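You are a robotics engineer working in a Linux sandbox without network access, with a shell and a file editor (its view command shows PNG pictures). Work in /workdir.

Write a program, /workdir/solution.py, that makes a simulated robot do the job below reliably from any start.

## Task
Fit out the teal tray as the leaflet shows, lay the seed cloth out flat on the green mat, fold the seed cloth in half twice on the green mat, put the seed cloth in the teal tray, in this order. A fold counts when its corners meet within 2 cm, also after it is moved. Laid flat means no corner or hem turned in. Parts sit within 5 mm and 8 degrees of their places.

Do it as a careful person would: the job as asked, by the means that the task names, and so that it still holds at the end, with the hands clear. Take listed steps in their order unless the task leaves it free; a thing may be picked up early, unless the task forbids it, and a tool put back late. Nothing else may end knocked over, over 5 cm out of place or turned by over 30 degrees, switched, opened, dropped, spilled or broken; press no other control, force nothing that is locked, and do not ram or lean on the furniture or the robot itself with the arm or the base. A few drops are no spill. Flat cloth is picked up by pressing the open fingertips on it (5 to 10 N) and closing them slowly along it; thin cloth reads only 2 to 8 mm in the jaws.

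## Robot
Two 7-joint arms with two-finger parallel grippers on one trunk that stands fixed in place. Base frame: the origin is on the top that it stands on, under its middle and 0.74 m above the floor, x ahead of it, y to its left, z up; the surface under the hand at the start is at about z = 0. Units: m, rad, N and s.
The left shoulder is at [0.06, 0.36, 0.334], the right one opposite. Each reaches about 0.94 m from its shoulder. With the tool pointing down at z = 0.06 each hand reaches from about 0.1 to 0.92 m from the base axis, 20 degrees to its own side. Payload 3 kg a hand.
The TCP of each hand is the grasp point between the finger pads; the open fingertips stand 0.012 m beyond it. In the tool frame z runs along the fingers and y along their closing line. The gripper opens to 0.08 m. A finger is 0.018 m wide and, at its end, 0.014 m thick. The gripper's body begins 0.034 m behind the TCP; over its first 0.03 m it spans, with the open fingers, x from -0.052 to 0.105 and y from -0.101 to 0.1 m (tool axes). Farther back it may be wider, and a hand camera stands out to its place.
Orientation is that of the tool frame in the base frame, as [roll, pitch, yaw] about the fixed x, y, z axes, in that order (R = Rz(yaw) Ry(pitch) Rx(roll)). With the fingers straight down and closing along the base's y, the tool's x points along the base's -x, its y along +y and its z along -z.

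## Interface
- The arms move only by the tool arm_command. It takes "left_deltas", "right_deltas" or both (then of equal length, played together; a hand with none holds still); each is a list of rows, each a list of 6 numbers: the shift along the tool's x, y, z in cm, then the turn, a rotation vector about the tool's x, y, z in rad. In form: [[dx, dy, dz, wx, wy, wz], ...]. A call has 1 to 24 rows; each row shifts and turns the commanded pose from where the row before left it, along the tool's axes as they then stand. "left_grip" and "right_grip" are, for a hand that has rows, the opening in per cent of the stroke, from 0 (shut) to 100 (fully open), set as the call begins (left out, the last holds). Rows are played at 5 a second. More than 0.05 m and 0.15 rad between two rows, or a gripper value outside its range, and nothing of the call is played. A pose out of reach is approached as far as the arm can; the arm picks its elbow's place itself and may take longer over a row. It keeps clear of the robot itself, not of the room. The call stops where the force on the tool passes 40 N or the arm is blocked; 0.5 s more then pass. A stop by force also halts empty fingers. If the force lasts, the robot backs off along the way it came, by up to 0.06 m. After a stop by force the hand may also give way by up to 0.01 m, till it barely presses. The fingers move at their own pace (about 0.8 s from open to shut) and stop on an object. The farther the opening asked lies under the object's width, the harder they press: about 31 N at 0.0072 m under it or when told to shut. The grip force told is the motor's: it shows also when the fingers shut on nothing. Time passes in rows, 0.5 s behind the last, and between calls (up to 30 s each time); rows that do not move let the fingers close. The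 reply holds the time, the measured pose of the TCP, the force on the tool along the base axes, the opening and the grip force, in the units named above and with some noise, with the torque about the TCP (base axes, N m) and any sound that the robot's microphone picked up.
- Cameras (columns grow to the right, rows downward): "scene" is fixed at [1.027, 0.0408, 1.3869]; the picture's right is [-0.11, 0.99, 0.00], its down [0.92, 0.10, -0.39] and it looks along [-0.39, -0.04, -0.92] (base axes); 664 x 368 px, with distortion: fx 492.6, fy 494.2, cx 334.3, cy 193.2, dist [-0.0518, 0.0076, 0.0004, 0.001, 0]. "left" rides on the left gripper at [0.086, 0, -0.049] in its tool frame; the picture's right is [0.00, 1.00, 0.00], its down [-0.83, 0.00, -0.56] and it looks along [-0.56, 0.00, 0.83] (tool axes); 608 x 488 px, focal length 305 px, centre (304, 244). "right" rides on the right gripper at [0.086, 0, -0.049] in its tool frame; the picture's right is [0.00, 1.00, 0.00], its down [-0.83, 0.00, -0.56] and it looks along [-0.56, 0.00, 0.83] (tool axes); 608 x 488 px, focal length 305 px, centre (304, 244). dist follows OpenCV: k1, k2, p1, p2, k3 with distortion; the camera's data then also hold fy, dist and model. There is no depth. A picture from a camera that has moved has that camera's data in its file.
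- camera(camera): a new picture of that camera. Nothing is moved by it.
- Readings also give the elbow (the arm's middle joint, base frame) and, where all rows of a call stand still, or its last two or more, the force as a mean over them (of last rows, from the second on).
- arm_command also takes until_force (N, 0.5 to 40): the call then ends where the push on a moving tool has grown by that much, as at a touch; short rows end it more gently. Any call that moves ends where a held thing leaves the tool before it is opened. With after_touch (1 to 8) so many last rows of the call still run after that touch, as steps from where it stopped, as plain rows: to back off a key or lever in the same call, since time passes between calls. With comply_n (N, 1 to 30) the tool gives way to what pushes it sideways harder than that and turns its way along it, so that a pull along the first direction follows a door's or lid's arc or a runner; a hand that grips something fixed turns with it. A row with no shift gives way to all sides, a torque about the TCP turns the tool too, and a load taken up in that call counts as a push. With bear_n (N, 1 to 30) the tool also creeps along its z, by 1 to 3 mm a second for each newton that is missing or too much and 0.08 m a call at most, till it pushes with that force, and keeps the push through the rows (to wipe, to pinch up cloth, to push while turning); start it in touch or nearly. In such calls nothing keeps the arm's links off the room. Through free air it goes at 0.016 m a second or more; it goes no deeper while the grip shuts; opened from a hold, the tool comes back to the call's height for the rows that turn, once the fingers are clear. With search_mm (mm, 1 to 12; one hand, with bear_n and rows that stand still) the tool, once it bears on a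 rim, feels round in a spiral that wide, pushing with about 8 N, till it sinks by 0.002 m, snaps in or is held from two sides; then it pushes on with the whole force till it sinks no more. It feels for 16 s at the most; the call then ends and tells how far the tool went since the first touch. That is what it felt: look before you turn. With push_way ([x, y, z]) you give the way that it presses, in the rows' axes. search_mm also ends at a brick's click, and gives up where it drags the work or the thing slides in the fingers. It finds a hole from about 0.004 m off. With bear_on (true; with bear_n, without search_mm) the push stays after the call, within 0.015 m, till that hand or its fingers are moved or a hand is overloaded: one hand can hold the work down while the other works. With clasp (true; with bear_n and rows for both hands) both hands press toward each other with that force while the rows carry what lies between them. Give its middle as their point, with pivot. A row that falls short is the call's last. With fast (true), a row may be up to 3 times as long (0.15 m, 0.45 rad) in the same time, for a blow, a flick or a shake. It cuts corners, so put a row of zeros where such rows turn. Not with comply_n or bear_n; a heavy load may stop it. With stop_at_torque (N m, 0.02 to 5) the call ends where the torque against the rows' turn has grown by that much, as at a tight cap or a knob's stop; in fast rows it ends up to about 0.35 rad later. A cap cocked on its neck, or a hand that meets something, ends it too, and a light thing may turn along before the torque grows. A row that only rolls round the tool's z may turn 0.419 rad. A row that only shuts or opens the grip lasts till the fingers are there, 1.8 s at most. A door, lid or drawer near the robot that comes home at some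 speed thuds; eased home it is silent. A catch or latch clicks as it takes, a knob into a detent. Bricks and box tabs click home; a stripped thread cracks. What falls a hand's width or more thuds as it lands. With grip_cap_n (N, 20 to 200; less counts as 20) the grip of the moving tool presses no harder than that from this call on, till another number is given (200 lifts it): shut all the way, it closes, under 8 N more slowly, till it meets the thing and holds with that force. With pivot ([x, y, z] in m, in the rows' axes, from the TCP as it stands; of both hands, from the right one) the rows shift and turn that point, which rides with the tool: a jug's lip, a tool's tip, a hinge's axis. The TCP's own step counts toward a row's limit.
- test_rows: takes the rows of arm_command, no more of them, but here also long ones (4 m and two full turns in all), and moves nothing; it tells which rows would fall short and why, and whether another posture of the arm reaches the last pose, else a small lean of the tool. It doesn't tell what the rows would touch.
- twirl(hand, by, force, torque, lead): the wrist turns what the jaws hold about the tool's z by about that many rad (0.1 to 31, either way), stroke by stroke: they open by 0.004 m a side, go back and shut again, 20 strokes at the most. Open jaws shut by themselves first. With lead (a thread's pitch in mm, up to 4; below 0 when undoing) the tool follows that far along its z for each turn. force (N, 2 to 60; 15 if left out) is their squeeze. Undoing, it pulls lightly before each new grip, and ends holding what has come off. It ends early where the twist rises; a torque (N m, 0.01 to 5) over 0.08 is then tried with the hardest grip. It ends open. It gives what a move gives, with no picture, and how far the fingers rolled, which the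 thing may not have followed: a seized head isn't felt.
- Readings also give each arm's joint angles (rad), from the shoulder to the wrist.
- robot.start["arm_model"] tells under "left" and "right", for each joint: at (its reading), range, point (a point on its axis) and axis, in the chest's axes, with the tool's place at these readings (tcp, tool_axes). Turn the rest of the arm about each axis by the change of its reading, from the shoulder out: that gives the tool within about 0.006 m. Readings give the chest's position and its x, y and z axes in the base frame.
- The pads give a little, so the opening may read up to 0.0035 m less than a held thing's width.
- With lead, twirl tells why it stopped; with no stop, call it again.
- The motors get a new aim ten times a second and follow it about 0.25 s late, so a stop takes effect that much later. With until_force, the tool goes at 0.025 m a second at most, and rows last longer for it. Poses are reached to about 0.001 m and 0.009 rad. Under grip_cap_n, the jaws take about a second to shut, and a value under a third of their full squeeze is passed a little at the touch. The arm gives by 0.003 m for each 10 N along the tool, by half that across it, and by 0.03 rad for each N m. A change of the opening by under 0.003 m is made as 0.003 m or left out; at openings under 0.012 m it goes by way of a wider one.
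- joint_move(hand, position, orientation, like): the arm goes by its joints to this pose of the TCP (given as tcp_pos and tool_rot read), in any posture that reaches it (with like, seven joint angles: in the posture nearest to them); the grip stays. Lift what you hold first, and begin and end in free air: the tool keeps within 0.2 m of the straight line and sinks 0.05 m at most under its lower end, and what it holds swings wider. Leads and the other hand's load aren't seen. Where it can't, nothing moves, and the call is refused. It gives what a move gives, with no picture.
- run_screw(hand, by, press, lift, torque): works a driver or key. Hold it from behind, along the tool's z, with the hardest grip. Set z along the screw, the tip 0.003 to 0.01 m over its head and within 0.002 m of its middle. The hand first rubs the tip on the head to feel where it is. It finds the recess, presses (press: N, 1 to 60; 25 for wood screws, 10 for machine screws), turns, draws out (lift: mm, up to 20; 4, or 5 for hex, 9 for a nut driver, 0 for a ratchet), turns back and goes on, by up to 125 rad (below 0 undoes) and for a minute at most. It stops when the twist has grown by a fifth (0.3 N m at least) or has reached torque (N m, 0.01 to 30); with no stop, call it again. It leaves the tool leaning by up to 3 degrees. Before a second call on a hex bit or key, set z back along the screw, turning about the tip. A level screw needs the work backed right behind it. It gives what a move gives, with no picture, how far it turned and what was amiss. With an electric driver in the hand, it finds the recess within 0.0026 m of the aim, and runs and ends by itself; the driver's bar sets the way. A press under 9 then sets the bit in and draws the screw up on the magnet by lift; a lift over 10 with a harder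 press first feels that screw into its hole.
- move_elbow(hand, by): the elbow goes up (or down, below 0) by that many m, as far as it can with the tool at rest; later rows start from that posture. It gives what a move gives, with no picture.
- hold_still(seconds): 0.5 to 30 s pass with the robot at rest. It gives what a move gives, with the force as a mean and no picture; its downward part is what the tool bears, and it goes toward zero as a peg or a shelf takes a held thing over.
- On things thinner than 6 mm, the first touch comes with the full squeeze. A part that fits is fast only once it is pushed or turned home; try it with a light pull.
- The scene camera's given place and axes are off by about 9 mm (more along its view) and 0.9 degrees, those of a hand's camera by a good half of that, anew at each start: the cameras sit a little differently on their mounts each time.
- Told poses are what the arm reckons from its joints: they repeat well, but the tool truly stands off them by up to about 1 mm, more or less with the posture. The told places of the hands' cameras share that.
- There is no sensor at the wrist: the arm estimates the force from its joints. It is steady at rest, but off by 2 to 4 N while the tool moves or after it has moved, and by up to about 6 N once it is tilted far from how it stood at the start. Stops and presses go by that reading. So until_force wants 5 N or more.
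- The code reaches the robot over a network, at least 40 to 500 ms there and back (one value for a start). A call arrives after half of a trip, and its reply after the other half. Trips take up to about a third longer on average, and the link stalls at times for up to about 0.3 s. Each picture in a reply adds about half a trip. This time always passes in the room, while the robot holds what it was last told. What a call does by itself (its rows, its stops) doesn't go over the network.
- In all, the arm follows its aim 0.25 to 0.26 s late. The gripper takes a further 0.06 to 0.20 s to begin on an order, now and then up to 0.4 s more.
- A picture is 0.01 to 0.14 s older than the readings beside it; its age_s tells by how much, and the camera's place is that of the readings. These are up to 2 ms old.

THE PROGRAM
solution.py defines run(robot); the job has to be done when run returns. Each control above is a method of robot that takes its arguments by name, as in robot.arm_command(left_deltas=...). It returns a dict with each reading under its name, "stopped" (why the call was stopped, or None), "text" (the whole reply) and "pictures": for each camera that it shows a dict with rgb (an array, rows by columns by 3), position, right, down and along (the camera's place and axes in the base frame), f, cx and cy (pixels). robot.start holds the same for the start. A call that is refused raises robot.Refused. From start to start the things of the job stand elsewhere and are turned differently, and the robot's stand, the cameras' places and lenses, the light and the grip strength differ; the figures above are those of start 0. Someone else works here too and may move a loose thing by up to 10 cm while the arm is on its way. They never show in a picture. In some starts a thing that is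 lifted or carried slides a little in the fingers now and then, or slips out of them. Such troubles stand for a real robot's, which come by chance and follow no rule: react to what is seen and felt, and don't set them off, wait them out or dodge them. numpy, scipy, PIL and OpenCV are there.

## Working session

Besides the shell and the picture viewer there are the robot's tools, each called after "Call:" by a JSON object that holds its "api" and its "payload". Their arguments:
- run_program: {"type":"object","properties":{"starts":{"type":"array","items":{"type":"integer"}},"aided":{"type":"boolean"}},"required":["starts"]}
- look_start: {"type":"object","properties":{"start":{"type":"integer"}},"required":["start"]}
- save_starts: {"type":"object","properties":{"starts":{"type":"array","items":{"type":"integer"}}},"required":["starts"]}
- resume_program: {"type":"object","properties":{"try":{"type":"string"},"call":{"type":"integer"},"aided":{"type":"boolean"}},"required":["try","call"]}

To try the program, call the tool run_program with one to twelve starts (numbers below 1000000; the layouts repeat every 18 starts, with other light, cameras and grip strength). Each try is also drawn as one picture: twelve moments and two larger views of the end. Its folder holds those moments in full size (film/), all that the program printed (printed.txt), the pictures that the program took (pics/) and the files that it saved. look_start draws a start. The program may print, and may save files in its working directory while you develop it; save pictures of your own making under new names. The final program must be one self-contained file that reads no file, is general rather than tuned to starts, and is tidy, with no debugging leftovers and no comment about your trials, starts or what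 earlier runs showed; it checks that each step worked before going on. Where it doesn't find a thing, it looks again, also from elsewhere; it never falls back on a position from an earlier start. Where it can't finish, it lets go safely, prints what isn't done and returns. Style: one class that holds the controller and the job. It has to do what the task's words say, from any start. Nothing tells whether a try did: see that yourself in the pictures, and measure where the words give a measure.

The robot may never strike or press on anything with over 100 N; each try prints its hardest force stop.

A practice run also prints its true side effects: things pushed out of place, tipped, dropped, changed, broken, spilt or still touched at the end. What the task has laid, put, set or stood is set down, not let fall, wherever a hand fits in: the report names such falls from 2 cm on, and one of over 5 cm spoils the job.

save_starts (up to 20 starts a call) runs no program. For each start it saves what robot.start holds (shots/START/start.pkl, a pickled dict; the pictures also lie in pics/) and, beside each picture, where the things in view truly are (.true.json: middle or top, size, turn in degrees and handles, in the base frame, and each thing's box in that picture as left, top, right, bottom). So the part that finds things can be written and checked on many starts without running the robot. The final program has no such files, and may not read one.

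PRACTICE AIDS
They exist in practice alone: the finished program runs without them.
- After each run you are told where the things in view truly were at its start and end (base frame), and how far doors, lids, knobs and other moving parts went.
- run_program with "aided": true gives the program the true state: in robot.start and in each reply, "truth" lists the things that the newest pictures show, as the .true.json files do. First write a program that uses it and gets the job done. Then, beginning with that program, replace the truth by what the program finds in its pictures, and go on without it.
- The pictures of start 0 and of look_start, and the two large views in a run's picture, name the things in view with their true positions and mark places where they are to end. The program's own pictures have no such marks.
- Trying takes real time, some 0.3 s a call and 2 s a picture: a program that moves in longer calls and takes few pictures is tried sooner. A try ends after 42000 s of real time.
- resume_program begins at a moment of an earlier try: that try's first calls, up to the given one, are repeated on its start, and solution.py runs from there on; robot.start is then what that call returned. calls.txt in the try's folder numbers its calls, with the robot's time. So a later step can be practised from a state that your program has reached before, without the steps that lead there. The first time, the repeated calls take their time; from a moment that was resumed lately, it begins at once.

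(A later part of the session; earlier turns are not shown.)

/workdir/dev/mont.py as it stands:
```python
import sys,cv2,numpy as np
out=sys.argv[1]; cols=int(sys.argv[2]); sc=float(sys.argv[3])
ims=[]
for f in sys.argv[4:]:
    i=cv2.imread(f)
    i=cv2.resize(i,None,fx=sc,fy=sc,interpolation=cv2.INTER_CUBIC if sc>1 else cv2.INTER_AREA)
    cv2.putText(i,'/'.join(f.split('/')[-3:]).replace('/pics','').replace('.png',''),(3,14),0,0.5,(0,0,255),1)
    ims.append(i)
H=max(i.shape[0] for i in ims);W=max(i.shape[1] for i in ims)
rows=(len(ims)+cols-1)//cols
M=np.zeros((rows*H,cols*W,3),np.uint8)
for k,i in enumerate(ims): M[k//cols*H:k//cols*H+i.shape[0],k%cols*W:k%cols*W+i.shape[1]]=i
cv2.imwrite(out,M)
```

```bash
cd /workdir && cat dev/stow.py && cat dev/build.sh && cat dev/see.sh && cat dev/dbg.py
```

```text
def CROP(job, tag, c):
    _S[0] += 1
    r = job.robot.camera(camera=c); job._truth = r.get('truth') or job._truth
    im = cv2.resize(np.ascontiguousarray(np.array(r['pictures'][c]['rgb'])[::-1, ::-1, ::-1][10:254, 152:456]), (608, 488))
    cv2.putText(im, '%d %s' % (_S[0], tag), (3, 470), 0, 1.0, (0, 0, 255), 2)
    cv2.imwrite('snap_%02d.png' % _S[0], im); CN(job, tag, 0, False)
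def SCENE(job, tag, dy=0.15):
    _S[0] += 1
    r = job.robot.camera(camera='scene'); job._truth = r.get('truth') or job._truth
    u = int(334 + (job.mat[1] + dy) * 335)
    im = cv2.resize(np.ascontiguousarray(np.array(r['pictures']['scene']['rgb'])[..., ::-1][135:295, u - 100:u + 100]), (608, 488), interpolation=cv2.INTER_CUBIC)
    cv2.putText(im, '%d %s' % (_S[0], tag), (3, 470), 0, 1.0, (0, 0, 255), 2)
    cv2.imwrite('snap_%02d.png' % _S[0], im); CN(job, tag, 0, False)
def stow(job, depth=0.05, opening=0.06, thick=0.004, drag=0.004, snaps=True):
    hand = 'left'
    shot = (lambda tag: SCENE(job, tag)) if snaps else (lambda tag: CN(job, tag))
    job.see_tray(hand)
    edge = job.see_cloth()
    back = hem_of(hem_crossings(edge), np.pi); out = way(back.facing)
    grip = hem_grip(back.middle, -out, back.facing - 1.5 * np.pi, depth, opening, thick, drag)
    if not job.pinch({hand: grip}, 8): return
    if snaps: CROP(job, 'grip %.1f' % (job.width(hand) * 1000), hand)
    yaw = max(job.tray[3], -0.12) - np.pi
    def in_tray(across, z):
        return pose(beside(job.tray, (0.004, across), 0.0), TIP + z, yaw)
    start, end = raised(job.aim[hand], 0.035), in_tray(-0.17, 0.055)
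    def pivot(p): return p[:2] + 0.08 * way(p[3] + np.pi / 2)
    path = [shifted(p, c - pivot(p)) for p, c in zip(np.linspace(start, end, 13), np.linspace(pivot(start), pivot(end), 13))]
    job.carry({hand: path[:7]}, step=0.015); shot('half')
    job.carry({hand: path[7:]}, step=0.015); shot('turned')
    job.carry({hand: [in_tray(-0.08, 0.06)]}, step=0.015, rest=1); shot('rim')
    job.carry({hand: [in_tray(0.0, 0.045), in_tray(0.082 - depth + 0.008, 0.036)]}, step=0.015, rest=1); shot('in')
    if snaps: FULL(job, 'in', hand)
    job.move({hand: in_tray(0.082 - depth + 0.03, 0.036)}, step=0.008, opening=0.05, rest=1)
    if snaps: FULL(job, 'opened', hand)
    job.move({hand: raised(job.aim[hand], 0.12)}); shot('END')
    if snaps: FULL(job, 'END', hand)
#!/bin/bash
# build.sh runner [show.pkl]
cd /workdir; cat src/*.py dev/dbg.py > solution.py
if [ -n "$2" ]; then python3 - "$2" >> solution.py <<'P'
import sys,pickle,base64
d=pickle.load(open(sys.argv[1],'rb')); d.pop('edge',None)
print('_STATE = %r'%base64.b64encode(pickle.dumps(d)))
P
fi
cat dev/$1.py >> solution.py; python3 -m py_compile solution.py; date
#!/bin/bash
cd /workdir; date; d=$(ls -d runs/* | tail -1); echo $d; grep -v -E '^   (corners|shape|unwind|box)|^show' $d/log.txt | sed 's/, /,/g' | cut -c1-150; python3 dev/mont.py v/a.png ${1:-3} ${2:-0.55} $d/snap_*.png

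import pickle, time
_T0 = time.time()
_N = [0]
def LOG(tag, job, hands=HANDS):
    s = job.state
    print('%6.1f %-9s' % (s['time'], tag), *['%s %s F%s w%.1f g%.0f |' % (h[0], np.round(np.array(s[h + '_tcp_pos']) * 1000).astype(int), np.round(job.force(h)).astype(int), job.width(h) * 1000, s[h + '_grasp_force']) for h in hands], (s['stopped'] or '')[:110], 'rt%d' % (time.time() - _T0), file=open('log.txt', 'a'))
PASSES = 14; FRESH_STARTS = 1
def NOTE(*a, **k):
    print(*a, file=open('log.txt', 'a'), **k)
_move = SproutingTrayJob.move
def move(self, paths, **k):
    goal = {h: np.atleast_2d(p)[-1].copy() for h, p in paths.items()}
    r = _move(self, paths, **k)
    for h in paths:
        if self.state[h + '_elbow'][0] < -0.035: NOTE('ELBOW', h, self.state[h + '_elbow'], np.round(goal[h], 2))
    if r and 'limit' in r: NOTE('FORCE', k, self.state['text'][:900].replace('\n', ' | '))
    for h in paths:
        off = np.linalg.norm((self.measured(h) - goal[h])[:3])
        if (r or off > 0.008) and 'until_force' not in k and 'bear_n' not in k:
            NOTE('%6.1f SHORT' % self.state['time'], h, np.round(goal[h], 3), 'off %.0f' % (off * 1000), np.round(self.state[h + '_joint angles'], 2), self.state[h + '_elbow'], (r or '')[:150], '||', ' '.join(l for l in self.state['text'].split('\n') if not l.startswith(('left_','right_','time','chest')))[:400])
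    return r
SproutingTrayJob.move = move
_unw = SproutingTrayJob.unwind
def unwind(self):
    e = {h: np.array(self.state[h + '_joint angles']) for h in HANDS}
    _unw(self)
    for h in HANDS:
        if abs(e[h][2]) > 0.55: NOTE('   unwind', h, np.round(e[h], 2), np.round(self.state[h + '_joint angles'], 2), np.round(1000 * (self.measured(h) - self.aim[h])))
SproutingTrayJob.unwind = unwind
_look = SproutingTrayJob.look
def look(self, hand):
    cam = self.robot.camera
    class R:
        def camera(_, camera):
            r = cam(camera=camera); self._truth = r.get('truth'); return r
    robot, self.robot = self.robot, R()
    try: v = _look(self, hand)
    finally: self.robot = robot
    self._views = getattr(self, '_views', [])[-3:] + [v]
    return v
SproutingTrayJob.look = look
def TRUE(job, name='seed cloth'):
    return [t for t in (getattr(job, '_truth', None) or []) if t['name'] == name]
def SHOW(job, edge, poses={}, text='', dy=0):
    _N[0] += 1
    lo = job.mat[:2] - [0.23, 0.25 - dy]
    grid = table_grid(lo, job.mat[:2] + [0.23, 0.25 + dy], 0.001)
    a, b = [sample(v.rgb, project(v, at(grid, 0.002))) for v in job._views[-2:]]
    im = np.clip(np.where(grid[..., 1:] > job.mat[1], a, b), 0, 255).astype(np.uint8)
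    px = lambda p: (int(round((p[1] - lo[1]) * 1000)), int(round((p[0] - lo[0]) * 1000)))
    if edge is not None:
        for p in edge[::2]: cv2.circle(im, px(p), 0, (0, 0, 255), -1)
        for t in cloth_tips(edge):
            cv2.putText(im, '%d %.1f' % (t.angle, t.corner), px(t.point), 0, 0.4, (0, 0, 160), 1)
        text += ' area %.2f' % (area_of(edge) / CLOTH ** 2)
        sh = shape_of(edge); NOTE('   shape', np.round(sh.lengths * 1000), np.round(sh.angles), np.round([1000 * d for d, _ in sh.dents]))
    for h, p in poses.items():
        d = tool_axes(p)[:2, 1] * 0.022
        cv2.line(im, px(p[:2] - d), px(p[:2] + d), (255, 0, 0) if h == 'left' else (255, 0, 255), 2)
        cv2.line(im, px(p[:2]), px(p[:2] + tool_axes(p)[:2, 0] * 0.05), (255, 0, 0) if h == 'left' else (255, 0, 255), 1)
    tr = TRUE(job)
    for t in tr:
        for k, c in enumerate(t['own_corners']): cv2.circle(im, px(c), 4, (255, 120, 0), 2)
        text += ' open %.2f' % t['lies_open']
        c = np.array(t['own_corners'])
        NOTE('   corners', np.round(c * 1000).astype(int).tolist(), 'sides', np.round(np.linalg.norm(c - np.roll(c, 1, 0), axis=1) * 1000), t['lies_open'], t['top_z'])
    cv2.putText(im, '%d %s' % (_N[0], text), (3, 452), 0, 0.7, (255, 255, 0), 2)
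    cv2.imwrite('show_%02d.png' % _N[0], im[..., ::-1])
    pickle.dump(dict(edge=edge, truth=tr, mat=job.mat, leaflet=job.leaflet, gains=job.gains, mounts=job.mounts, tray=job.tray, board=job.board, laths=job.laths, label=job.label, poses=poses, aim=job.aim), open('show_%02d.pkl' % _N[0], 'wb'))
    NOTE('show', _N[0], text)
def RESUME(robot):
    import base64
    d = pickle.loads(base64.b64decode(_STATE))
    job = SproutingTrayJob.__new__(SproutingTrayJob)
    st = robot.hold_still(seconds=0.5)
    job.__init__(SimpleNamespace(start=st)); job.robot = robot
    for k in ('mat', 'leaflet', 'gains', 'mounts', 'tray', 'aim', 'board', 'laths', 'label'):
        if k in d: setattr(job, k, d[k])
    job.aim = {h: job.measured(h) for h in HANDS}
    job._truth = d['truth']
    if job.tray is not None and len(job.tray) == 3: job.tray = pose(job.tray, 0.0155, job.tray[2])
    return job
_S = [0]
def SNAP(job, tag, cams=HANDS):
    _S[0] += 1
    ims = []
    for c in cams:
        r = job.robot.camera(camera=c)
        if r.get('truth'): job._truth = r['truth']
        im = np.array(r['pictures'][c]['rgb'])
        im = im[130:450, 104:504] if c != 'scene' else cv2.resize(im, (577, 320))
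        ims.append(im)
    im = np.ascontiguousarray(np.hstack(ims)[..., ::-1])
    cv2.putText(im, '%d %s' % (_S[0], tag), (3, 310), 0, 0.6, (0, 0, 255), 2)
    cv2.imwrite('snap_%02d.png' % _S[0], im)
    for t in TRUE(job): NOTE('   snap', _S[0], tag, np.round(np.array(t['own_corners']) * 1000).astype(int).tolist(), t['lies_open'], t['top_z'])
def CORNERS(job):
    return np.array(TRUE(job)[0]['own_corners'])[:, :2]
def TRUE_TRAY(job):
    for st in (job._truth or []), (job.robot.start.get('truth') or []):
        for t in st:
            if t['name'] == 'teal tray' and 'centre' in t:
                yaw = np.radians(t['yaw'] - 90); job.tray = pose(np.array(t['centre'][:2]) + 0.007 * way(yaw), 0.0155, yaw); return
def TRAYERR(job):
    tt = [t for t in TRUE(job, 'teal tray') if 'top' in t]
    NOTE('   tray', np.round(job.tray[:2] * 1000, 1), '%.1f' % np.degrees(job.tray[3]), *[(t['top'], t['yaw']) for t in tt])
def PARTS(job):
    NOTE('%6.1f round' % job.state['time'], 'board', None if job.board is None else np.round(job.board[:4], 3), 'rt%d' % (time.time() - _T0))
    if job.tray is not None: TRAYERR(job)
    for l in job.laths: NOTE('     lath', np.round(l[:3] * 1000), np.round(np.degrees(l[3:])), None if job.tray is None else slot_of(l, job.tray))
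def CN(job, tag, ahead=0.0, look=True):
    if look: job.look('left')
    for t in TRUE(job):
        c = np.array(t['own_corners']); d = np.linalg.norm(c[:, None] - c, axis=-1)[np.triu_indices(4, 1)]
        NOTE('   CN', tag, str(np.round(c * 1000).astype(int).tolist()).replace(' ', ''), 'pairs %.0f %.0f all %.0f' % (*np.sort(d)[:2] * 1000, d.max() * 1000), t['top_z'])
_C = [0]
def CORNERVIEW(job, hand, edge, z):
    _C[0] += 1
    c = four_corners(edge); corner = c[np.argmax(c @ way(-np.pi / 4))]
    t = hem_of(c, 0.0).facing; P = corner + 0.028 * way(t + 0.75 * np.pi)
    job.move({OTHER[hand]: job.rest_pose(OTHER[hand])})
    views = []
    for p in (pose(P, z + 0.07, t + (np.pi if hand == 'right' else -np.pi)), camera_pose(P, z + 0.14, t + (np.pi if hand == 'right' else -np.pi), -0.59), pose(P, z + 0.07, min(t, 0.1 if hand == 'left' else 1) + np.pi / 2)):
        job.move({hand: [pose(job.aim[hand], 0.2, *job.aim[hand][3:]), pose(p, 0.2, *p[3:]), p]}, rest=1)
        views.append(job.look(hand))
    job.move({hand: pose(job.aim[hand], 0.2, 0.0)})
    for v in views: v.rgb = v.rgb.astype(np.float16)
    pickle.dump(dict(views=[vars(v) for v in views], edge=edge, z=z, truth=TRUE(job), corner=corner, t=t), open('corner_%02d.pkl' % _C[0], 'wb'))
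    cv2.imwrite('corner_%02d.png' % _C[0], np.clip(np.hstack([v.rgb[100:420, 124:484] for v in views]), 0, 255).astype(np.uint8)[..., ::-1])
def FULL(job, tag, c):
    _S[0] += 1
    r = job.robot.camera(camera=c); job._truth = r.get('truth') or job._truth
    im = np.ascontiguousarray(np.array(r['pictures'][c]['rgb'])[::-1, ::-1, ::-1])
    cv2.putText(im, '%d %s' % (_S[0], tag), (3, 470), 0, 0.8, (0, 0, 255), 2)
    cv2.imwrite('snap_%02d.png' % _S[0], im); CN(job, tag, 0, False)
```

Call:
{"api": "resume_program", "payload": {"try": "055_start9", "call": 395, "aided": true}}

```text
start 9: the program ran to its end; ended at 740 s after 44 calls; force stops 0; side effects: none; picture: runs/065_start9/film.png
truly, at the start (base frame, m): teal tray middle [0.514, 0.329, 0.016], turned 95.0 degrees; bamboo lath middle [0.581, -0.47, 0.011], turned -138.0 degrees; bamboo lath middle [0.539, -0.342, 0.022], turned 90.0 degrees; bamboo lath middle [0.539, -0.288, 0.022], turned 90.0 degrees; bamboo lath middle [0.509, -0.213, 0.016], turned 76.0 degrees; white seed label middle [0.37, -0.286, 0.049], turned 90.0 degrees; seed cloth middle [0.452, -0.017, 0.021], its own corners [[0.558, -0.043, 0.018], [0.473, -0.025, 0.001], [0.359, -0.014, 0.001], [0.484, -0.042, 0.034]], 17% lying open; green mat top [0.51, 0.005, 0.0], turned 90.0 degrees; teal tray top [0.521, 0.33, 0.016], turned 95.0 degrees; parts board middle [0.509, -0.315, 0.014], turned 90.0 degrees; leaflet middle [0.163, -0.013, 0.133], turned 91.0 degrees
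truly, at the end (base frame, m): teal tray middle [0.514, 0.329, 0.016], turned 95.0 degrees; bamboo lath middle [0.528, 0.253, 0.01], turned -85.0 degrees; bamboo lath middle [0.524, 0.304, 0.01], turned 95.0 degrees; bamboo lath middle [0.518, 0.356, 0.01], turned 95.0 degrees; bamboo lath middle [0.511, 0.407, 0.01], turned 96.0 degrees; white seed label middle [0.399, 0.318, 0.053], turned 94.0 degrees; seed cloth middle [0.536, 0.014, 0.004], its own corners [[0.611, 0.095, 0.007], [0.611, 0.085, 0.003], [0.611, 0.088, 0.001], [0.587, 0.102, 0.001]], 27% lying open; green mat top [0.51, 0.005, 0.0], turned 90.0 degrees; teal tray top [0.521, 0.33, 0.016], turned 95.0 degrees; parts board middle [0.509, -0.315, 0.014], turned 90.0 degrees; leaflet middle [0.163, -0.013, 0.133], turned 91.0 degrees
```

```bash
cd /workdir && cat src/a_head.py src/e_class.py
```

```text
"""Fit out the sprouting tray, lay the seed cloth flat, fold it twice and put it in the tray."""
from contextlib import suppress
from itertools import combinations, product
from types import SimpleNamespace

import cv2
import numpy as np
from scipy.optimize import least_squares
from scipy.spatial.transform import Rotation

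HANDS = ("left", "right")
SIDE = {"left": 1.0, "right": -1.0}
OTHER = {"left": "right", "right": "left"}
UP = np.array([0.0, 0.0, 1.0])

# The hand, in its tool frame (m).
TIP = 0.012
STROKE = 0.08
CAMERA_MOUNT = np.array([0.086, 0.0, -0.049])
FLIP = np.diag([-1.0, 1.0, -1.0])
HAND_BOXES = (((-0.034, -0.101, -0.12), (0.034, 0.101, -0.034)),
              ((-0.052, -0.025, -0.12), (0.105, 0.025, -0.034)))
# From the shoulder to the wrist: any nearer, and the elbow swings back to the wall.
REACH = (0.35, 0.79)
SAFE_HEIGHT = 0.17
# Nearer to its shoulder than this, an arm is too stiff to press gently on the table.
STIFF_RANGE = 0.425

# The things of the job (m).
CLOTH = 0.313
LAYER = 0.0012
TRAY = np.array([0.229, 0.229, 0.031])
TRAY_FLOOR = 0.004
SLOTS = (0.078, 0.026, -0.026, -0.078)
POCKET = np.array([-0.1218, 0.0])
POCKET_FLOOR = 0.012
POCKET_THROAT = 0.0295
BOARD = np.array([0.3, 0.2, 0.008])
RIBS = (-0.04, 0.1)
HOLDER = np.array([-0.1395, 0.03])
LATH = np.array([0.218, 0.024, 0.012])
PLATE = np.array([0.002, 0.056, 0.032])
STAKE = np.array([0.002, 0.014, 0.05])
PLATE_HEIGHT = STAKE[2] + PLATE[2] / 2

# A pinch across a hem: how far inside it the inner fingertip stands, and the opening (m).
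HEM_DEPTH = 0.034
HEM_OPENING = 0.044
# The same for a pinch across the spine of the folded cloth.
SPINE_DEPTH = 0.06
SPINE_OPENING = 0.068
# How far inside a hem the shut fingers stand as they begin to smooth it out.
SWEEP_DEPTH = 0.085

# The second fold is gripped so far ahead of its hem's middle, and two layers read at least so thick (m).
FOLD_ASIDE = 0.01
TWO_LAYERS = 0.002

STEPS = ("fit out the tray", "lay the cloth flat", "fold the cloth twice", "put the cloth in the tray")
# How often a thing is tried: failures in a row, rounds of looking for laths, passes and
# sweeps in laying the cloth flat, and fresh starts with the cloth.
GIVE_UP = 4
ROUNDS = 16
PASSES = 24
SWEEPS = 6
FRESH_STARTS = 5

# The mat's colour as log(G/R), log(G/B); every picture is balanced to it.
MAT_CHROMA = np.array([0.27, 0.16])


# ---------------------------------------------------------------- geometry

def unit(v):
    v = np.asarray(v, float)
    return v / np.maximum(np.linalg.norm(v, axis=-1, keepdims=True), 1e-12)


def wrap(angle, period=2 * np.pi):
    return (angle + period / 2) % period - period / 2


def ramp(values, low, high):
    return np.clip((values - low) / (high - low), 0, 1)


def heading(v):
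    return float(np.arctan2(v[1], v[0]))


def way(angle):
    return np.array([np.cos(angle), np.sin(angle)])


def cross(a, b):
    return a[..., 0] * b[..., 1] - a[..., 1] * b[..., 0]


def at(xy, z):
    xy = np.asarray(xy, float)[..., :2]
    return np.concatenate([xy, np.broadcast_to(z, xy.shape[:-1])[..., None]], -1)


def turned(yaw, pitch=0.0, roll=0.0):
    return Rotation.from_euler("xyz", [roll, pitch, yaw]).as_matrix()


def pose(xy, z, yaw, pitch=0.0, roll=0.0):
    """A hand's pose: fingers down, the camera behind them as seen along yaw.

    Pitch swings the fingertips ahead and roll swings them to the left. Yaw is not wrapped.
    """
    return np.array([xy[0], xy[1], z, yaw, pitch, roll], float)


def leaning(xy, z, yaw, lean):
    """A pose whose fingertips are swung away from the robot, whatever its yaw."""
    return pose(xy, z, yaw, lean * np.cos(yaw), -lean * np.sin(yaw))


def tool_axes(p):
    return Rotation.from_euler("yxz", [-p[4], p[5], p[3]]).as_matrix() @ FLIP


def raised(p, by):
    return p + [0, 0, by, 0, 0, 0]


def shifted(p, by):
    return p + [by[0], by[1], 0, 0, 0, 0]


def left_of(v):
    return np.array([-v[1], v[0]])


def beside(place, offset, z):
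    """The upright place at an offset in a thing's own level axes."""
    return pose(place[:2] + turned(place[3])[:2, :2] @ offset, z, place[3])


def bringing(held, goal):
    """The hand's pose that has a thing at a goal, given the thing's place in the hand's upright axes."""
    p = pose(goal, goal[2], goal[3] - held[3], held[4] - goal[4], goal[5])
    p[:3] -= tool_axes(p) @ FLIP @ held[:3]
    return p


def camera_pose(xy, z, yaw, pitch=0.0, roll=0.0):
    """The pose that puts a hand's camera at a point."""
    p = pose(xy, z, yaw, pitch, roll)
    p[:3] -= tool_axes(p) @ CAMERA_MOUNT
    return p


def outline(corners, spacing, inset=0.0):
    """Points along a level polygon (anticlockwise), with their tangents and outward normals."""
    points, tangents = [], []
    for a, b in zip(corners, np.roll(corners, -1, 0)):
        length = np.linalg.norm(b - a)
        steps = np.linspace(inset, length - inset, spacing)[:, None]
        points.append(a + steps * unit(b - a))
        tangents.append(np.tile(unit(b - a), (spacing, 1)))
    tangents = np.vstack(tangents)
    return np.vstack(points), tangents, np.cross(tangents, UP)


def rectangle(centre, yaw, length, width, z=0.0):
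    signs = np.array([[-1, -1], [1, -1], [1, 1], [-1, 1]])
    return at(np.asarray(centre)[:2] + (signs * [length / 2, width / 2]) @ turned(yaw)[:2, :2].T, z)


# ---------------------------------------------------------------- room for the hands

def hand_points(p):
    """Points on the hand's body and camera at a pose."""
    local = [np.array(list(product(*(np.linspace(a, b, n) for a, b, n in zip(low, high, counts)))))
             for (low, high), counts in zip(HAND_BOXES, ((3, 9, 3), (7, 3, 3)))]
    return p[:3] + np.vstack(local) @ tool_axes(p).T


def finger_points(p, opening):
    """Points on the ends of the two fingers at a pose."""
    spans = [sign * (opening / 2 + thick) for sign in (-1, 1) for thick in (0.0, 0.007, 0.014)]
    return p[:3] + np.array(list(product((-0.009, 0.0, 0.009), spans, (TIP,)))) @ tool_axes(p).T


def beyond_box(points, place, size):
    """Roughly how far points are beside an upright box."""
    return (np.abs((points[:, :2] - place[:2]) @ turned(place[3])[:2, :2]) - np.array(size[:2]) / 2).max(1)


def shoulder(hand):
    return np.array([0.06, 0.36 * SIDE[hand]])


def arm_of(hand, p):
    """From the shoulder to the wrist, as seen from above."""
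    return p[:2] - 0.3 * tool_axes(p)[:2, 2] - shoulder(hand)


def in_reach(hand, p, margin=0.3):
    """Whether the wrist gets to a pose, and the last joint is in range there."""
    arm = arm_of(hand, p)
    twist = SIDE[hand] * (p[3] - heading(arm))
    return REACH[0] < np.linalg.norm(arm) < REACH[1] and -3.64 + margin < twist < 2.07 - margin


def gap_between(left, right):
    """Roughly the least room between the two hands and forearms."""
    hands, arms = [], []
    for hand, p in zip(HANDS, (left, right)):
        hands.append(hand_points(p))
        wrist = p[:3] - 0.31 * tool_axes(p)[:, 2]
        back = shoulder(hand) - wrist[:2]
        rise = np.interp(np.linalg.norm(back), (0.35, 0.6, 0.8), (1.3, 0.6, 0.15))
        forearm = [wrist + at(unit(back) * d, rise * max(d - 0.09, 0.0)) for d in np.linspace(0, 0.33, 12)]
        housing = wrist + at(0.088 * unit(back) + 0.055 * left_of(unit(back)), 0.0)
        arms.append(np.vstack([np.linspace(p[:3] - 0.13 * tool_axes(p)[:, 2], wrist, 7), forearm, housing]))

    def least(a, b):
        return np.linalg.norm(a[:, None] - b, axis=-1).min()

    return min(least(*hands) - 0.005, least(*arms) - 0.115,
               least(hands[0], arms[1]) - 0.06, least(hands[1], arms[0]) - 0.06)


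def tilt(side, yaw, thickness, opening):
    """The roll that has the fingertip on one side so much higher than the other."""
    return np.sign(cross(way(yaw), side)) * thickness / (max(opening, 0.016) + 0.014)


def closing(opening):
    """The openings by which the jaws close slowly."""
    return [*np.linspace(opening, 0.0055, round(opening / 0.009) + 1), 0.0]


def hem_grip(hem, inward, yaw, depth=HEM_DEPTH, opening=HEM_OPENING, thickness=0.0, drag=0.0):
    """A pinch across a hem: one fingertip stays on the cloth, or drags it a little, while the other scrapes the hem up to it."""
    stages = [(pose(hem + (depth - gap / 2 + drag * (1 - gap / opening)) * inward, TIP + 0.01, yaw, 0.0,
                    tilt(inward, yaw, thickness, gap)), gap) for gap in closing(opening)]
    return SimpleNamespace(pose=stages[0][0], opening=opening, stages=stages, astride=False)


def plain_grip(point, yaw, edge=None, pitch=0.0):
    """A pinch that gathers the cloth from both sides; it is astride where both fingertips stand beside the cloth."""
    p = pose(point, TIP + 0.01, yaw, pitch)
    astride = edge is not None and not any(encloses(edge, tip) for tip in finger_points(p, HEM_OPENING + 0.006))
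    return SimpleNamespace(pose=p, opening=HEM_OPENING, stages=[(p, gap) for gap in closing(HEM_OPENING)], astride=astride)


def stroke_to(hem, outward, yaw):
    """The poses of a stroke out over a hem, each with its opening.

    The inner fingertip stays where it is, and the outer one glides a layer higher.
    """
    return [(pose(hem + (opening / 2 - SWEEP_DEPTH) * outward, TIP + 0.003, yaw, 0.0, tilt(outward, yaw, 0.0026, opening)), opening)
            for opening in np.linspace(0.0, STROKE, 4)]


class Trouble(Exception):
    """A step of the job did not work."""


class Slip(Trouble):
    """A hand lost what it held."""


class SproutingTrayJob:
    """The controller and the job."""

    def __init__(self, robot):
        self.robot = robot
        self.state = robot.start
        self.aim = {hand: np.zeros(6) for hand in HANDS}
        self.aim = {hand: self.measured(hand) for hand in HANDS}
        self.gains = {hand: np.ones(3, np.float32) for hand in HANDS}
        self.mounts = {hand: np.zeros(6) for hand in HANDS}
        self.mat = self.leaflet = self.tray = self.board = self.label = self.clearance = None
        self.laths = []
        self.misses = []
        self.done = 0

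    # ------------------------------------------------------------ motion

    def measured(self, hand):
        axes = Rotation.from_euler("xyz", self.state[hand + "_tool_rot"]).as_matrix()
        pitch, roll, yaw = Rotation.from_matrix(axes @ FLIP).as_euler("yxz")
        p = self.state[hand + "_tcp_pos"]
        return pose(p, p[2], self.aim[hand][3] + wrap(yaw - self.aim[hand][3]), -pitch, roll)

    def width(self, hand):
        return self.state[hand + "_gripper_width"]

    def force(self, hand):
        return np.array(self.state.get(hand + "_mean force", self.state[hand + "_force"]))

    def move(self, paths, step=0.045, opening=None, rest=0, **options):
        """Move hands together through their poses; returns why they were stopped, if they were."""
        paths = {hand: np.vstack([self.aim[hand], path]) for hand, path in paths.items()}
        poses = {hand: [path[0]] for hand, path in paths.items()}
        for leg in range(1, len(next(iter(paths.values())))):
            spans = [path[leg] - path[leg - 1] for path in paths.values()]
            count = max(max(np.linalg.norm(s[:3]) / step, np.hypot(s[3], np.hypot(s[4], s[5])) / 0.125) for s in spans)
            for hand, path in paths.items():
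                poses[hand] += list(np.linspace(path[leg - 1], path[leg], max(1, int(np.ceil(count))) + 1)[1:])
        rows = {hand: [self.row(a, b) for a, b in zip(line, line[1:])] + [[0.0] * 6] * rest
                for hand, line in poses.items()}
        if opening is not None:
            options.update({hand + "_grip": float(np.clip(100 * opening / STROKE, 0, 100)) for hand in paths})
        for first in range(0, len(next(iter(rows.values()))), 24):
            self.state = self.robot.arm_command(**{hand + "_deltas": line[first:first + 24]
                                                   for hand, line in rows.items()}, **options)
            for hand, line in poses.items():
                self.aim[hand] = line[min(first + 24, len(line) - 1)]
                reached = self.measured(hand)
                off = np.linalg.norm((reached - self.aim[hand])[:3])
                if self.state["stopped"] or "bear_n" in options or off > (0.002 if rest and not any(rows[hand][:first + 24][-1]) else 0.008):
                    self.aim[hand] = reached
            if self.state["stopped"]:
                break
        return self.state["stopped"]

    @staticmethod
    def row(start, end):
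        axes = tool_axes(start)
        turn = Rotation.from_matrix(axes.T @ tool_axes(end)).as_rotvec()
        return [float(v) for v in (*(100 * (end - start)[:3] @ axes), *turn)]

    def holds(self, hand):
        return self.width(hand) > 0.0008

    def carry(self, paths, **options):
        """Move hands that hold something, and go no further if they lose it or are stopped."""
        stopped = self.move(paths, **options)
        if not all(self.holds(hand) for hand in paths):
            raise Slip("what was held slipped from the fingers")
        if stopped and "until_force" not in options:
            raise Trouble(stopped)

    def stay(self, hands, rows=1, **options):
        return self.move({hand: self.aim[hand] for hand in hands}, rest=rows - 1, **options)

    def unwind(self):
        """Bring raised arms that have wound themselves round at the shoulder back to their plain posture."""
        for hand, p in self.aim.items():
            if abs(self.state[hand + "_joint angles"][2]) > 0.55 and p[2] > 0.16:
                out = SIDE[hand] * heading(arm_of(hand, p))
                try:
                    self.state = self.robot.joint_move(
                        hand=hand, position=p[:3].tolist(), like=[-out, 0.0, 0.0, 2.2, 0.0, 1.0, SIDE[hand] * p[3] - out],
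                        orientation=Rotation.from_matrix(tool_axes(p)).as_euler("xyz").tolist())
                except self.robot.Refused:
                    continue

    def look(self, hand):
        return self.corrected(make_view(self.robot.camera(camera=hand)["pictures"][hand], hand, self.width(hand)))

    def corrected(self, view):
        view.rgb = np.where(view.rgb.min(-1, keepdims=True) > 250, view.rgb, view.rgb * self.gains[view.hand])
        return remounted(view, self.mounts[view.hand])

    def boxes(self, skip=None):
        """The rigid things on the table, as places and sizes of boxes that stand on it."""
        boxes = [(lath, (*LATH[:2], lath_ends(lath)[:, 2].max() + LATH[2] / 2)) for lath in self.laths if lath is not skip]
        if self.board is not None:
            boxes += [(self.board, BOARD)] + [(beside(self.board, (x, 0.0), 0.0), (0.008, BOARD[1], 0.016)) for x in RIBS]
        if self.tray is not None:
            boxes += [(self.tray, (*TRAY[:2], TRAY_FLOOR)), (beside(self.tray, POCKET, 0.0), (0.014, 0.026, 0.034))]
            for sign in (-1, 1):
                boxes += [(beside(self.tray, (0.113 * sign, 0.0), 0.0), (0.004, *TRAY[1:])),
                          (beside(self.tray, (0.0, 0.113 * sign), 0.0), (TRAY[0], 0.004, TRAY[2]))]
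        if self.label is not None and self.label is not skip:
            boxes.append((self.label, (0.01, PLATE[1], self.label[2] + PLATE[2] / 2)))
        return boxes

    def room_at(self, p, opening=None, skip=None):
        """The least room between a hand and the rigid things; its fingers count if an opening is given."""
        points = hand_points(p) if opening is None else np.vstack([hand_points(p), finger_points(p, opening)])
        rooms = [points[:, 1].min() - (self.mat[1] - 0.65)]
        if self.leaflet is not None:
            ahead = points[:, :2] @ self.leaflet.normal - self.leaflet.depth + 0.48 * points[:, 2]
            aside = np.abs(points[:, 1] - self.mat[1]) - 0.28
            rooms.append(np.max([0.9 * ahead, aside, points[:, 2] - 0.27], 0).min())
        rooms += [np.maximum(beyond_box(points, place, size), points[:, 2] - size[2]).min() for place, size in self.boxes(skip)]
        return min(rooms)

    # ------------------------------------------------------------ finding the way about

    def survey(self):
        """Find the mat, and calibrate both cameras on its edges."""
        self.move({hand: camera_pose((0.44, 0.24 * SIDE[hand]), 0.40, 0.0, -0.3) for hand in HANDS}, opening=STROKE)
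        views = [self.look(hand) for hand in HANDS]
        mat = locate_mat(views)
        if mat is None:
            raise Trouble("the green mat was not found")
        for ahead, aside, z, yaw in ((0.0, 0.26, 0.27, 1.57), (0.15, 0.2, 0.32, 2.6)):
            self.move({hand: camera_pose(mat[:2] + [ahead, aside * SIDE[hand]], z, -yaw * SIDE[hand], -0.1)
                       for hand in HANDS})
            views += [self.look(hand) for hand in HANDS]
        self.gains, self.mounts, self.mat, share = calibrate(views, mat)
```

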